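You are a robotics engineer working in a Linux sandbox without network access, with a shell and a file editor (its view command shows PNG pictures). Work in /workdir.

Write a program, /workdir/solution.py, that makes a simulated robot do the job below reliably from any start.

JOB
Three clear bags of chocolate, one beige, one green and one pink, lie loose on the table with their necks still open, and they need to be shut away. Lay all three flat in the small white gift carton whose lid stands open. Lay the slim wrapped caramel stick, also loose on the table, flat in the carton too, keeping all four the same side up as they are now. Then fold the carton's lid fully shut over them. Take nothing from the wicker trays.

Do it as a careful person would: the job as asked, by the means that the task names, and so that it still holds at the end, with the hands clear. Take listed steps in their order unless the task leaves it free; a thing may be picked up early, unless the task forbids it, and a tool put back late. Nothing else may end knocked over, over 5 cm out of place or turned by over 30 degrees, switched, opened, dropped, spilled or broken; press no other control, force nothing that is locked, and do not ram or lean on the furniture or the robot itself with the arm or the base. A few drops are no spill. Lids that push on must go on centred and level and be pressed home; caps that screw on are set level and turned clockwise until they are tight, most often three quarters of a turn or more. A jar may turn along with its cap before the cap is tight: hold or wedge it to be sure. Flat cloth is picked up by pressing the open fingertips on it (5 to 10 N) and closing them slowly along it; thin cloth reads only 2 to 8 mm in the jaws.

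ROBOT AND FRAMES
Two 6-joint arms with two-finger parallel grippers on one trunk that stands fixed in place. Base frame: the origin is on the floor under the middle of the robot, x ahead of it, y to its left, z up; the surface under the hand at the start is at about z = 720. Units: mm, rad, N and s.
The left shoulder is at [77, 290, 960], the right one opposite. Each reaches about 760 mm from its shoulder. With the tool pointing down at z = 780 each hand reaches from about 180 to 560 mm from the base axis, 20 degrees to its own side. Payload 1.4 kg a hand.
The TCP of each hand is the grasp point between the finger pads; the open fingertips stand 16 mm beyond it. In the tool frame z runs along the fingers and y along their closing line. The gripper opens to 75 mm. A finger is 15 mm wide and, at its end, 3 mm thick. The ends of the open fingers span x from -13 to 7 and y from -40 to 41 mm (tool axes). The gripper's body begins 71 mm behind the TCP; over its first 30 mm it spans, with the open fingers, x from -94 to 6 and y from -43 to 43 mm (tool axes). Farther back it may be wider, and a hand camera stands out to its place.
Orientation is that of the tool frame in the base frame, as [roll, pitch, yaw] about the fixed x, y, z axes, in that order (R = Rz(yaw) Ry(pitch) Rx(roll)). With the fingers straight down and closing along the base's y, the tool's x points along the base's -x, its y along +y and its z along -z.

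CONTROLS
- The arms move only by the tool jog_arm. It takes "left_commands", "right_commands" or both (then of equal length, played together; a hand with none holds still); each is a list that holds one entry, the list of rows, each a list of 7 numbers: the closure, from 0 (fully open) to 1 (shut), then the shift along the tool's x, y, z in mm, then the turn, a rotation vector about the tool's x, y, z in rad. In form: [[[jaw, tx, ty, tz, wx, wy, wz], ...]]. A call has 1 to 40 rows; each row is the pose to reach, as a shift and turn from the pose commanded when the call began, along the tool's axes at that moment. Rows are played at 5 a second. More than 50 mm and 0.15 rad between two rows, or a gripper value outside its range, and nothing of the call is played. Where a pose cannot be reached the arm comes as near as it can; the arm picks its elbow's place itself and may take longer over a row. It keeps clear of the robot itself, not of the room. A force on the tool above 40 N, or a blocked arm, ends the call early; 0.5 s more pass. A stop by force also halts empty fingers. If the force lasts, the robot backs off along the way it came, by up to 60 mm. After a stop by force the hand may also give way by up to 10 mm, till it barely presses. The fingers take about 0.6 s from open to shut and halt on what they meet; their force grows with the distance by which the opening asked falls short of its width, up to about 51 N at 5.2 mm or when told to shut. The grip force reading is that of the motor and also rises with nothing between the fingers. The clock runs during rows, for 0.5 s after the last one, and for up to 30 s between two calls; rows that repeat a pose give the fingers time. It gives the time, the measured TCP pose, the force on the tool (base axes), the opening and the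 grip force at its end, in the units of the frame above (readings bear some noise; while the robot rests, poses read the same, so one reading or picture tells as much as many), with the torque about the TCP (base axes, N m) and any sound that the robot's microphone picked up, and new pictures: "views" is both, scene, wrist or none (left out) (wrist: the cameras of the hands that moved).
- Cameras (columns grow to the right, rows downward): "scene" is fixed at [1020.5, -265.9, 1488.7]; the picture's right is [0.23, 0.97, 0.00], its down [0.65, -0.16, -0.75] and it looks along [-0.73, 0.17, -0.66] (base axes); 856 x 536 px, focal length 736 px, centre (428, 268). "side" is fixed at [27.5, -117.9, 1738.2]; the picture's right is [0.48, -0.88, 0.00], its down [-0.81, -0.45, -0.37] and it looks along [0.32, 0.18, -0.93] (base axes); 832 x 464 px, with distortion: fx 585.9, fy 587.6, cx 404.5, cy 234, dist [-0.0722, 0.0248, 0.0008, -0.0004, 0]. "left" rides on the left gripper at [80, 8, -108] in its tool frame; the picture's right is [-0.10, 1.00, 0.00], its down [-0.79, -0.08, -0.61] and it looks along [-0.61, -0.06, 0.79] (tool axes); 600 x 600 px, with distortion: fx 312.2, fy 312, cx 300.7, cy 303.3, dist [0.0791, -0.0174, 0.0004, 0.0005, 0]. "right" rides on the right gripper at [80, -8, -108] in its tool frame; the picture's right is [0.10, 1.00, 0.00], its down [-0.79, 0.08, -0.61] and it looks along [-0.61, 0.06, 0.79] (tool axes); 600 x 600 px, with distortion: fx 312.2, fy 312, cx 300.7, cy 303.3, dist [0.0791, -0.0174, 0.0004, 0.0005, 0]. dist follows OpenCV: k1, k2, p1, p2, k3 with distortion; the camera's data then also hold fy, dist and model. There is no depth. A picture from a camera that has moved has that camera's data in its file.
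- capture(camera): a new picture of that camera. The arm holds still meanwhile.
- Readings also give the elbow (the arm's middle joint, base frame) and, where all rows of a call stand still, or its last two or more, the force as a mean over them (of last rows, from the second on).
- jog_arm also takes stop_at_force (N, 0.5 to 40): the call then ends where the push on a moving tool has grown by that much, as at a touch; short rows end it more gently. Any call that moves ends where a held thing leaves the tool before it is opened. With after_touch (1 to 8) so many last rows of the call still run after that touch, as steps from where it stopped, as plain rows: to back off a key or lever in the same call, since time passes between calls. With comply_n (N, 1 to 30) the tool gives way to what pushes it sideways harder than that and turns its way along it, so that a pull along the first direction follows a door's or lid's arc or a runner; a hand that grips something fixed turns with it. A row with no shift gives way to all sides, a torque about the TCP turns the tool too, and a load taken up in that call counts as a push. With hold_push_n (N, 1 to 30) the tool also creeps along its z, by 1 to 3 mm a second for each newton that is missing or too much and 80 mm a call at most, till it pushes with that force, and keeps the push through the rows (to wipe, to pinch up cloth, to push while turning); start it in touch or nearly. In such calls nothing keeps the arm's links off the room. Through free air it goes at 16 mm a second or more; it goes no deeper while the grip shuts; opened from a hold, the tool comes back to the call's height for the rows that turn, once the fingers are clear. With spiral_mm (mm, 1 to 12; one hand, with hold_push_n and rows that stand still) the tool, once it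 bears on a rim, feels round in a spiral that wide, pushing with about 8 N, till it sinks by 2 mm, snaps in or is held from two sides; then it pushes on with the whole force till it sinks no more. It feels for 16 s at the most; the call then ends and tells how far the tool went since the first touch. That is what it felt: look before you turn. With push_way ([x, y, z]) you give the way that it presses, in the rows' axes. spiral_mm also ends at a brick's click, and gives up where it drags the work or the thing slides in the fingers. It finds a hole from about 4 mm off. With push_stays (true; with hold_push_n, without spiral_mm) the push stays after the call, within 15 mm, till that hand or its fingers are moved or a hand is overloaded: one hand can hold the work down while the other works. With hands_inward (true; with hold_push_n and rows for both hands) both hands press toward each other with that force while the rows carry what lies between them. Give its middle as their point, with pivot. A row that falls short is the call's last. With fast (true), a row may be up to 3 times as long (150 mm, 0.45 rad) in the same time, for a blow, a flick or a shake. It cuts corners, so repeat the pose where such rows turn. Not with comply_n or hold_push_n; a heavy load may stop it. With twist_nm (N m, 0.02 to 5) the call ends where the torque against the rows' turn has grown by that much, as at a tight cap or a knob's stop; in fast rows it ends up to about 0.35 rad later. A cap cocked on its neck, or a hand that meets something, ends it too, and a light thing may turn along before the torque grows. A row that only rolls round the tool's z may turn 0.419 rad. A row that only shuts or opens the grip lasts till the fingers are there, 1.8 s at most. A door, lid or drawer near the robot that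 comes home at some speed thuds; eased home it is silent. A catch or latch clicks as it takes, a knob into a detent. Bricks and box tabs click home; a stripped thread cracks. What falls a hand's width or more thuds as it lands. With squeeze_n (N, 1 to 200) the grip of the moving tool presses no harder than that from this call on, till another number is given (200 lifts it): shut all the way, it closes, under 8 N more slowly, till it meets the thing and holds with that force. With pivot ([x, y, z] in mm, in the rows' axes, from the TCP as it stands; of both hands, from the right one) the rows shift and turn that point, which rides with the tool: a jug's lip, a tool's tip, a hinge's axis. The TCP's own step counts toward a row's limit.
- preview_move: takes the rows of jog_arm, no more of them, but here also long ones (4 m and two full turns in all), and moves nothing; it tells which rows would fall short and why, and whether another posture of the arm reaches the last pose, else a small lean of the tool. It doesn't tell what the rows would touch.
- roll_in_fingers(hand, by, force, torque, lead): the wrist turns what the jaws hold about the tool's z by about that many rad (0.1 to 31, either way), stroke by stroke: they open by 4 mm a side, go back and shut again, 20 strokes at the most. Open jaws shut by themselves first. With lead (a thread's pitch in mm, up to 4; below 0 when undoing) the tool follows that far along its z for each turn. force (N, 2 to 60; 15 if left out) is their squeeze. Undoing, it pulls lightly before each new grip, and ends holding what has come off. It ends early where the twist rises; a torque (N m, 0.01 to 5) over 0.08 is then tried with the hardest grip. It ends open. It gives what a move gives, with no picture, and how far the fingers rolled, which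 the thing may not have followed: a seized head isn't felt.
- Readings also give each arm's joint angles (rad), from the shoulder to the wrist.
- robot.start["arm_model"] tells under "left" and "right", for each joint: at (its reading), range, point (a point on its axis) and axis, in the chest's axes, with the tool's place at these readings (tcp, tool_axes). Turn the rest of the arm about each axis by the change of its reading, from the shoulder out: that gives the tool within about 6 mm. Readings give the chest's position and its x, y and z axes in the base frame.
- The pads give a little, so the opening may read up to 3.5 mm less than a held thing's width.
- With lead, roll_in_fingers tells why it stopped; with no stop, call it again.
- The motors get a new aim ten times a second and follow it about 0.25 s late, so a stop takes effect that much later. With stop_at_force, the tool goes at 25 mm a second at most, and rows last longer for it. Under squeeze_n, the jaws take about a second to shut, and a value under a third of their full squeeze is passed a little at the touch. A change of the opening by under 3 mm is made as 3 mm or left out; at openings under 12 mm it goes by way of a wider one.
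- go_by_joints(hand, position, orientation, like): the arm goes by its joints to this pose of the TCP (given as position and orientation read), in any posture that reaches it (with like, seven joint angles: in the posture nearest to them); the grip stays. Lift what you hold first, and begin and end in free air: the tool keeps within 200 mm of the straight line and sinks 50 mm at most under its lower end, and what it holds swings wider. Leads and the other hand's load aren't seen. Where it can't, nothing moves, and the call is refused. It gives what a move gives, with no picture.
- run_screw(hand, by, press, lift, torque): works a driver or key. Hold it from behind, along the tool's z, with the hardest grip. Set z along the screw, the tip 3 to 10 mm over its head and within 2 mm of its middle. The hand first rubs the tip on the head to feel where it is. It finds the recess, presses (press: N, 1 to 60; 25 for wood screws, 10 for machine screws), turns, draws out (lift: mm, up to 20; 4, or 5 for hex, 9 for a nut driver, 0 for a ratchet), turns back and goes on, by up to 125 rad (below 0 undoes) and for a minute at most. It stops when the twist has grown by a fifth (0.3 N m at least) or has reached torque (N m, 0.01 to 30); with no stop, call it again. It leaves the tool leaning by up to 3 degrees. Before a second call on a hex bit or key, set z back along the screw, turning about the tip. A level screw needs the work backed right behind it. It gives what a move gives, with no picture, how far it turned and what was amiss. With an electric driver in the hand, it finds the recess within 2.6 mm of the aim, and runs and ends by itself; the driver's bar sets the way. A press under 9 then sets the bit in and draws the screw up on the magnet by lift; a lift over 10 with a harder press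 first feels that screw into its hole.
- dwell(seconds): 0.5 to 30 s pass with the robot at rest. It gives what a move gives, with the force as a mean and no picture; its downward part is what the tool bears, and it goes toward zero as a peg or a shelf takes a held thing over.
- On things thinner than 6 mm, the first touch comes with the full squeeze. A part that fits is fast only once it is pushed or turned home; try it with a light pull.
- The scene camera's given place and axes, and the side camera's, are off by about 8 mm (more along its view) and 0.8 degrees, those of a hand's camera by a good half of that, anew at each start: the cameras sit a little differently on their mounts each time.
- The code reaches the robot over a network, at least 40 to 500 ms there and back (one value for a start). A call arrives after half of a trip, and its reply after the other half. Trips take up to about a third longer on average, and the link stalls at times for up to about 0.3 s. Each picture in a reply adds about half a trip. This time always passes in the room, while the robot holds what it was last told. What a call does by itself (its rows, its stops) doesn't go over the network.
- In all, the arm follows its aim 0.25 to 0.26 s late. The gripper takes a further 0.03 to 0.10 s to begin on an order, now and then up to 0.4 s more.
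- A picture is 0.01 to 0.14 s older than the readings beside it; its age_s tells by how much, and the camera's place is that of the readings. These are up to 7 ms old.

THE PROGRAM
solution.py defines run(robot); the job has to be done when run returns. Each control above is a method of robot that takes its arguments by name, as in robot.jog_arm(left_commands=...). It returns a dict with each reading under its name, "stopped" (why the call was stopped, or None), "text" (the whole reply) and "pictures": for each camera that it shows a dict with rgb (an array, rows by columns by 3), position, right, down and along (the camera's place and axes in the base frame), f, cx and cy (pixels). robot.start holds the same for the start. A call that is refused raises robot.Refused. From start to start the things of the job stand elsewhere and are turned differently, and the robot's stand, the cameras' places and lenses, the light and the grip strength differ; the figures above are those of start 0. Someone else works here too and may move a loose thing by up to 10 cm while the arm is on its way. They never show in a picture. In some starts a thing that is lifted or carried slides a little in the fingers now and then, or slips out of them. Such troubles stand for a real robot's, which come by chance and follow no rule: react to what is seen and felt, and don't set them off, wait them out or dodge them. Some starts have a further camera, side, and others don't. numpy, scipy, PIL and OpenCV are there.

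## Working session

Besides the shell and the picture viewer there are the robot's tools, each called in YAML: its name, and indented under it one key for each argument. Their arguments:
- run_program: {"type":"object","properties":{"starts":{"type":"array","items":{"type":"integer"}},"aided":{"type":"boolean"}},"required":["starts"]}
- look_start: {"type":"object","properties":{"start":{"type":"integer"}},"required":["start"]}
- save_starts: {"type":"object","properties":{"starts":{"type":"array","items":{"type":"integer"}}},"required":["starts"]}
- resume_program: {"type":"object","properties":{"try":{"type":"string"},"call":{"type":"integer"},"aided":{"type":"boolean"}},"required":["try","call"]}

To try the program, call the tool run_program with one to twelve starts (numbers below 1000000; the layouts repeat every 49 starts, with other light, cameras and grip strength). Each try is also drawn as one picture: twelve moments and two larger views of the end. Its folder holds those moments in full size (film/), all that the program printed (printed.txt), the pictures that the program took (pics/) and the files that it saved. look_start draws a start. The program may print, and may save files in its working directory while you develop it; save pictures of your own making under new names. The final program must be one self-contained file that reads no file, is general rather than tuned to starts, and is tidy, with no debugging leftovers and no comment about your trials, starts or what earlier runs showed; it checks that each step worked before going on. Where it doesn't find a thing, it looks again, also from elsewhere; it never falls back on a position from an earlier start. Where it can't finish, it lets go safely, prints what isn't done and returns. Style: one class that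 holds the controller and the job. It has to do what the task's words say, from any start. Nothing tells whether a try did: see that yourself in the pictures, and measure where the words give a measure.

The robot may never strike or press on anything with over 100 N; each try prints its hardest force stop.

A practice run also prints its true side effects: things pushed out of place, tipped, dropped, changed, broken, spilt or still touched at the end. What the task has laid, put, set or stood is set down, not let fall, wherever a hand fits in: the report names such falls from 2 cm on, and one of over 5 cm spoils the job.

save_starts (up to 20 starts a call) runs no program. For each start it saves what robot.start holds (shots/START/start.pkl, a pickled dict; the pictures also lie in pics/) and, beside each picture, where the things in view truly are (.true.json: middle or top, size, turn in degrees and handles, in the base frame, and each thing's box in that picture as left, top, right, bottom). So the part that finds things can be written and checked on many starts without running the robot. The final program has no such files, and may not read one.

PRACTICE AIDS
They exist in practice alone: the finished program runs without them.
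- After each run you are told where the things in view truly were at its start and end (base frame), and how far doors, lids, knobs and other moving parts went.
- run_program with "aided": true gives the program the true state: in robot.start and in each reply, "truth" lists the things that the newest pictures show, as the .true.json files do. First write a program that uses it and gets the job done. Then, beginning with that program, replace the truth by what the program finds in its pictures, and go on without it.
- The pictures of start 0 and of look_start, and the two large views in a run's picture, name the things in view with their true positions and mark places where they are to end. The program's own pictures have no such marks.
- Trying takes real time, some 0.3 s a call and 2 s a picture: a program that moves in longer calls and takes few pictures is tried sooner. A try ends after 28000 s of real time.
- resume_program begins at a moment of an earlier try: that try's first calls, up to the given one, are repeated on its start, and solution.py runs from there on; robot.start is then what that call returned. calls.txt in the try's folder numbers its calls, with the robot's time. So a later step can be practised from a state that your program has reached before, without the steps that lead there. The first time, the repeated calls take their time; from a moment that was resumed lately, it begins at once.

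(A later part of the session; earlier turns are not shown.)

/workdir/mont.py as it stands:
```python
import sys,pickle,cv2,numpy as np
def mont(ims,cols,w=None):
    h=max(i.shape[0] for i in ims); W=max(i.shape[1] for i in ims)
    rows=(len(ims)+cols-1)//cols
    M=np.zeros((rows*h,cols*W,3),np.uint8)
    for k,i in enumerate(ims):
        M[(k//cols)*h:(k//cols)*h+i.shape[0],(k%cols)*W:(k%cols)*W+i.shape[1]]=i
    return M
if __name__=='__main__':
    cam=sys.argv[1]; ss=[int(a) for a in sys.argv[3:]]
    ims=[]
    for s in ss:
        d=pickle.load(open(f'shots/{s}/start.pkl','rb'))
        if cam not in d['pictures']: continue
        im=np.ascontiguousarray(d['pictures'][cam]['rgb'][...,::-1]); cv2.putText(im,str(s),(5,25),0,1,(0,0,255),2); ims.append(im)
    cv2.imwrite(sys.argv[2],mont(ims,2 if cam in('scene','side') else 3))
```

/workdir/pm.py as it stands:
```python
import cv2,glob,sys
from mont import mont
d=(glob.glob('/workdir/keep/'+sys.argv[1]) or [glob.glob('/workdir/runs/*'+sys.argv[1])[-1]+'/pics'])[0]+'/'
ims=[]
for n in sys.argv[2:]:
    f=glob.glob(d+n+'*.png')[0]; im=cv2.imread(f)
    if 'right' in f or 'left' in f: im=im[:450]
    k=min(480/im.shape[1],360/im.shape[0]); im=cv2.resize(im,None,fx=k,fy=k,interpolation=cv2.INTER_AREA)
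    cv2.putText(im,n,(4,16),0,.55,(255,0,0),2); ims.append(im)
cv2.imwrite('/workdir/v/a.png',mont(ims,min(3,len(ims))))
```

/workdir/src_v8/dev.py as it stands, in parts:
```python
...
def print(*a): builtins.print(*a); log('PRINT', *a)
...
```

View /workdir/runs/054_start3118/film.png

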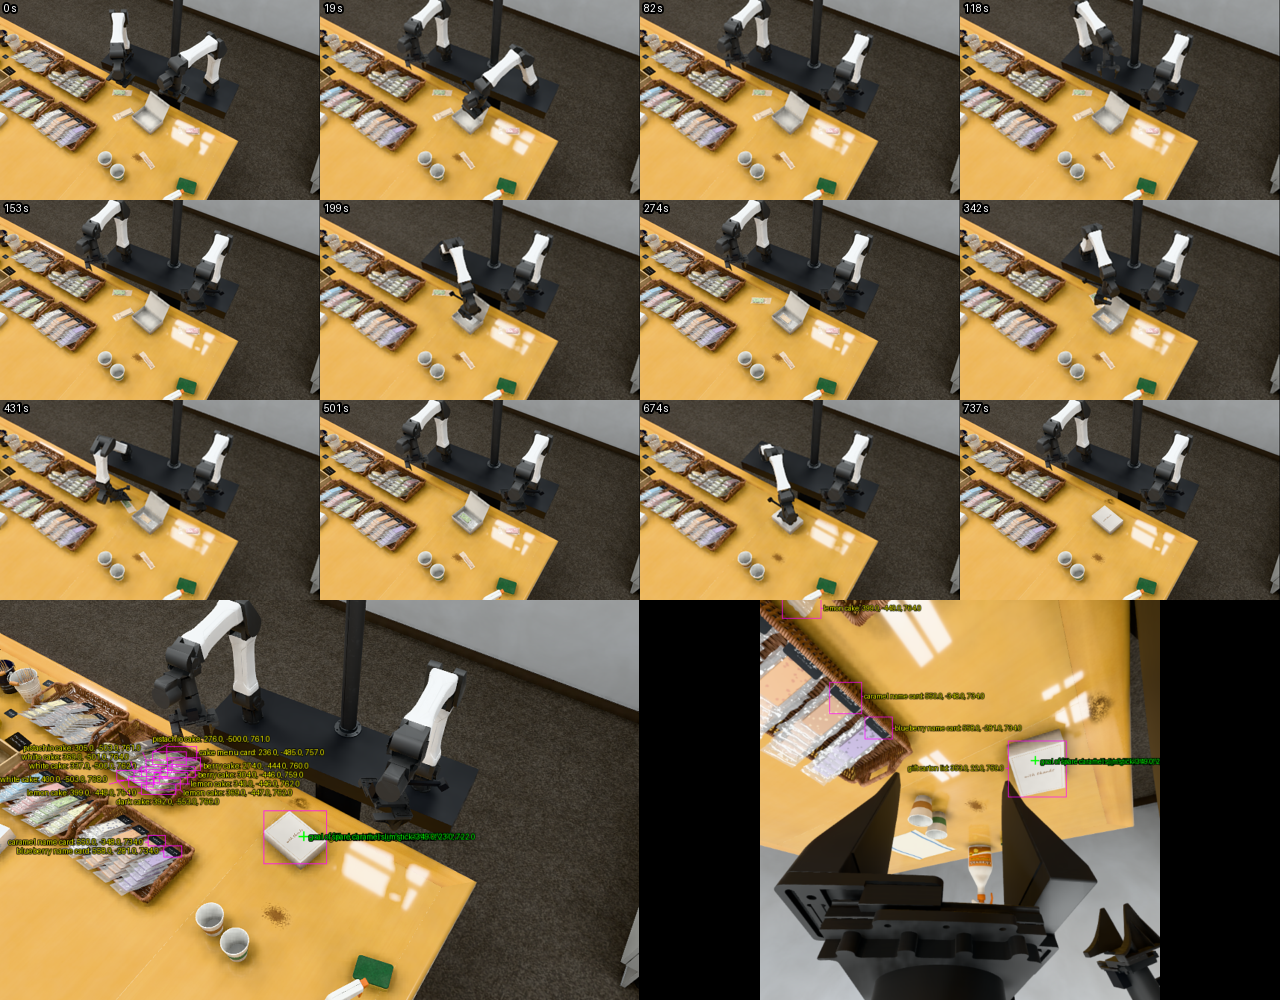

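```bash
cd /workdir && python3 pm.py 054_start3118 094 127 146 150 157 187 215 257 296 && cp v/a.png v/b.png && python3 pm.py 054_start3123 054 078 098 171 211 250 260 289 316
```

```text
(no output)
```

View /workdir/v/b.png

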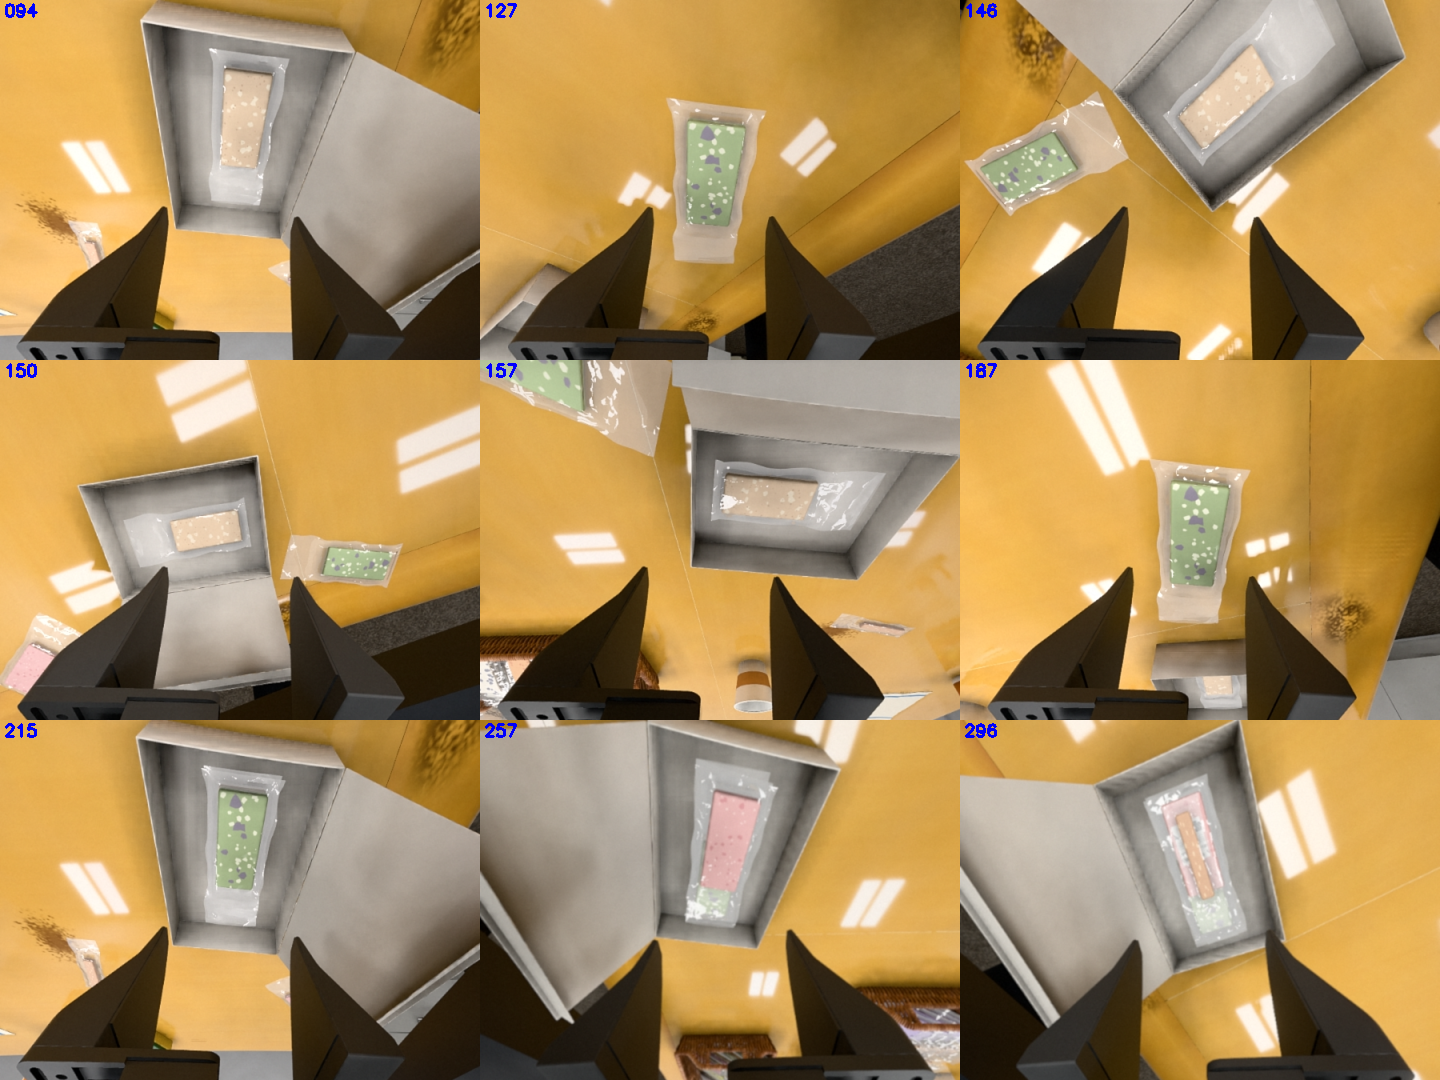

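View /workdir/v/a.png

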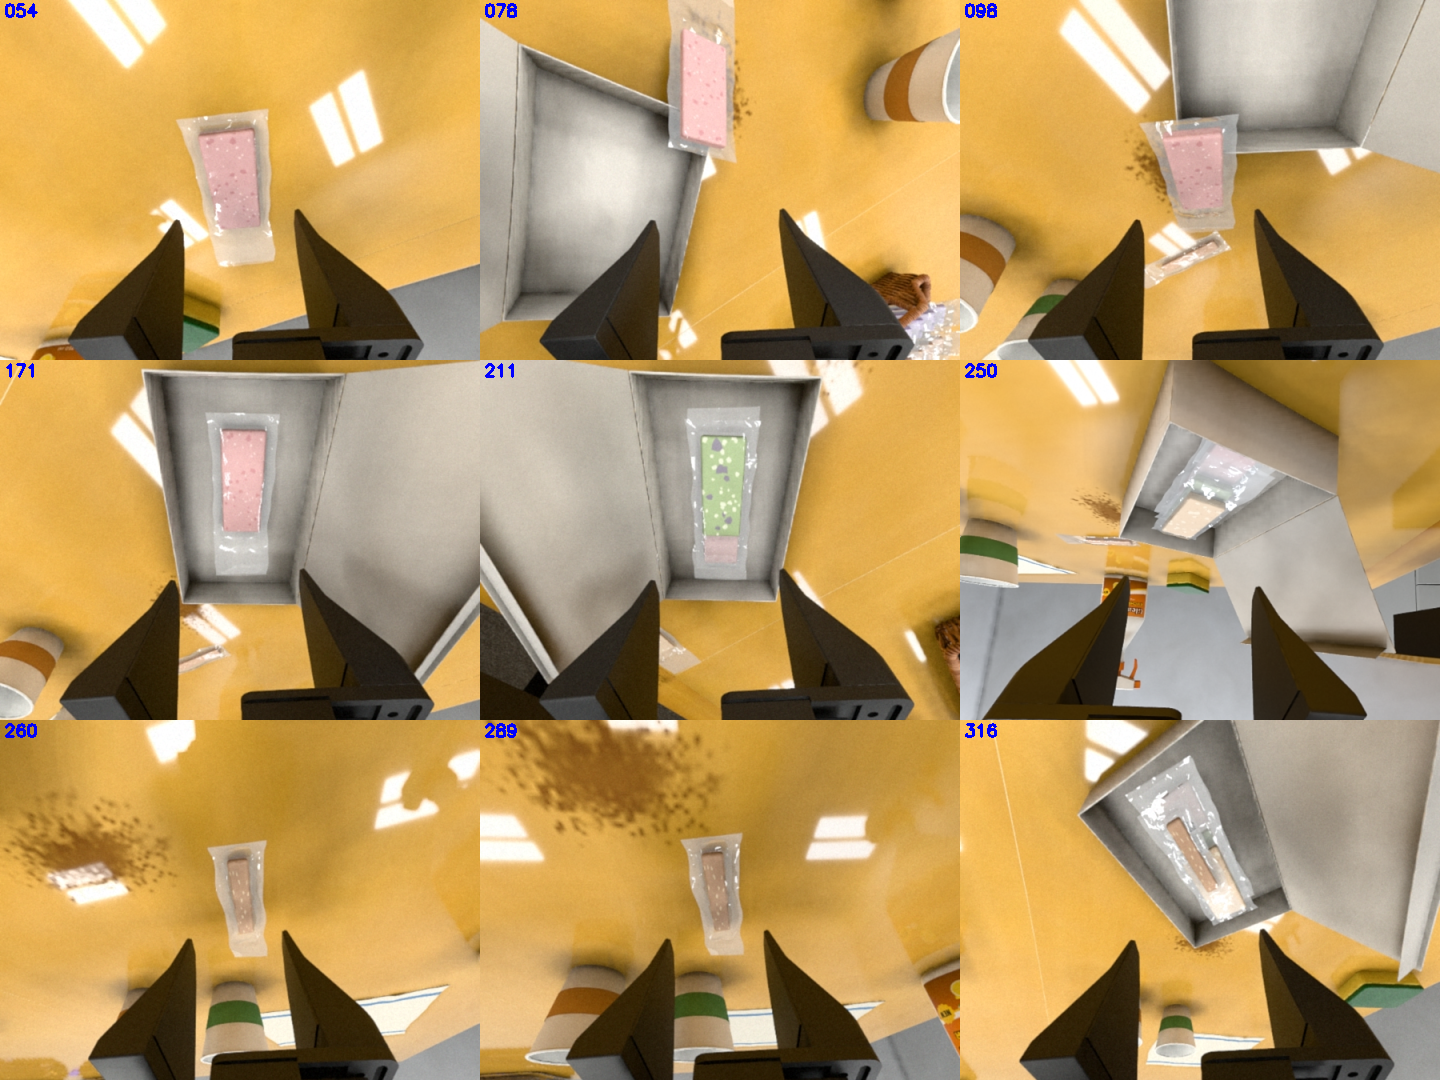

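```bash
cd /workdir && rm -rf runs/*/pics; md5sum solution.py final_v8.py; wc -l solution.py; sed -n 1,30p solution.py; echo ...; grep -nE "^class |^def run|print\(|open\(|pickle|imwrite|truth|import " solution.py; echo; grep -niE "trial|earlier run|debug|todo|start [0-9]" solution.py; python3 - <<'E'
import ast,re,collections
s=open('solution.py').read(); t=ast.parse(s)
names=[n.name for n in ast.walk(t) if isinstance(n,(ast.FunctionDef,ast.ClassDef))]
for n in t.body:
    if isinstance(n,ast.Assign): names+=[x.id for x in ast.walk(n.targets[0]) if isinstance(x,ast.Name)]
    if isinstance(n,(ast.Import,ast.ImportFrom)): names+=[a.asname or a.name for a in n.names]
c=collections.Counter(re.findall(r'\w+',s))
print('unused:',[n for n in names if c[n]<2], 'longest line', max(map(len,s.splitlines())))
E
tail -62 solution.py
```

```text
e56deb7e7b7a91cf481ea77c5931a74b  solution.py
e56deb7e7b7a91cf481ea77c5931a74b  final_v8.py
1620 solution.py
"""Lay three chocolate bags and a caramel stick in a gift carton and fold its lid shut.

The carton, whose shape is known, also serves to calibrate each arm and its camera. Every
packet is found again from close by before it is gripped, and is set down on a stack in the
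middle of the carton. Poses are 4 x 4 matrices in the base frame; units are mm, rad and N.
"""
from itertools import product
from types import SimpleNamespace as Record

import cv2
import numpy as np
from numpy.lib.stride_tricks import sliding_window_view
from numpy.linalg import inv, norm
from scipy.optimize import least_squares
from scipy.spatial.transform import Rotation

DEG = np.pi / 180
HANDS = {"left": 1, "right": -1}

# The table's height, the middle and half sizes of the area that is searched, and the places
# in it at which the hands' cameras are aimed in turn when a thing doesn't show.
TABLE = 720.0
AREA_MIDDLE, AREA = (480, 30), (360, 660)
SEARCH = [(330, 0), (330, -200), (330, 200), (560, 250), (560, -150), (560, 50), (330, 400)]

# The carton's frame lies on the table under its middle, with x toward the hinge.
HALF_WIDTH, HALF_LENGTH, RIM, FLOOR = 55.3, 80.5, 38.6, 4.0
LID, FLAP, LID_OPEN = 111.0, 16.0, 121 * DEG

# A packet's frame lies under its middle, with x toward the neck. Film, sweet and LABEL are half
...
7:from itertools import product
8:from types import SimpleNamespace as Record
10:import cv2
11:import numpy as np
12:from numpy.lib.stride_tricks import sliding_window_view
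13:from numpy.linalg import inv, norm
14:from scipy.optimize import least_squares
15:from scipy.spatial.transform import Rotation
248:class CartonPacker:
1602:                print(f"Setback: {setback}.")
1616:        print("Not done: " + ", ".join(undone) + "." if undone else "The job is done.")
1619:def run(robot):

unused: ['__init__'] longest line 110
            raise RuntimeError("pressing the lid again might push the carton out of place")
        plan = self.plan_fold()
        if plan.cost > 4 and self.shove_carton(np.array([1.0, 0])):
            self.survey()
            plan = self.plan_fold()
        if not np.isfinite(plan.cost):
            raise RuntimeError("no hand reaches round the lid")
        arm, tools = plan.arm, plan.tools
        self.set_jaw(arm, 0)
        joints = self.joints_for(arm, tools)[0]
        self.travel(arm, joints[0])
        self.follow(arm, joints[1:], 8)
        shut = shift(z=TABLE + RIM + 1 - place_of(tools[-1], TIP)[2]) @ tools[-1]
        felt = (self.lower(arm, shut, 24, firm=1.6) - 4) / LID
        self.lift(arm, 60)
        self.carton.lid = 0.0
        self.see_lid(arm)
        self.carton.lid = max(self.carton.lid, felt)
        if self.carton.lid > 3 * DEG:
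            raise RuntimeError(f"the lid stands {self.carton.lid / DEG:.0f} degrees open")

    # ------------------------------------------------------------------ the job

    def let_go(self):
        """After a failed step: put back what is held, open the hands and raise them."""
        for arm in self.arms.values():
            if arm.held and self.holds(arm, arm.held.shape):
                self.set_aside(arm, self.free_spots())
            elif arm.held:
                self.part_with(arm, True)
            depth = TABLE + RIM + 10 - place_of(self.tool_at(arm), TIP)[2]
            if depth > 0:
                self.set_jaw(arm, max(arm.jaw, self.opening(arm) + RELEASE))
                self.lift(arm, depth + 12)

    def attempt(self, step, *arguments):
        """Do a step, anew after each setback. Tells whether it was done."""
        for _ in range(7):
            try:
                self.let_go()
                step(*arguments)
                return True
            except (RuntimeError, np.linalg.LinAlgError, self.robot.Refused) as setback:
                print(f"Setback: {setback}.")
        return False

    def run(self):
        steps = [("finding the carton", self.prepare)]
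        steps += [(f"laying the {which} in", self.pack, count)
                  for count, which in enumerate(("first bag", "second bag", "third bag", STICK.name), 1)]
        steps += [("shutting the lid", self.shut_lid)]
        while steps and self.attempt(*steps[0][1:]):
            del steps[0]
        for arm in self.arms.values():
            self.attempt(self.park, arm)
        undone = [f"making sure that a {p.shape.name} lies flat" for p in self.packed if p.doubtful]
        undone += [step[0] for step in steps]
        print("Not done: " + ", ".join(undone) + "." if undone else "The job is done.")


def run(robot):
    CartonPacker(robot).run()
```

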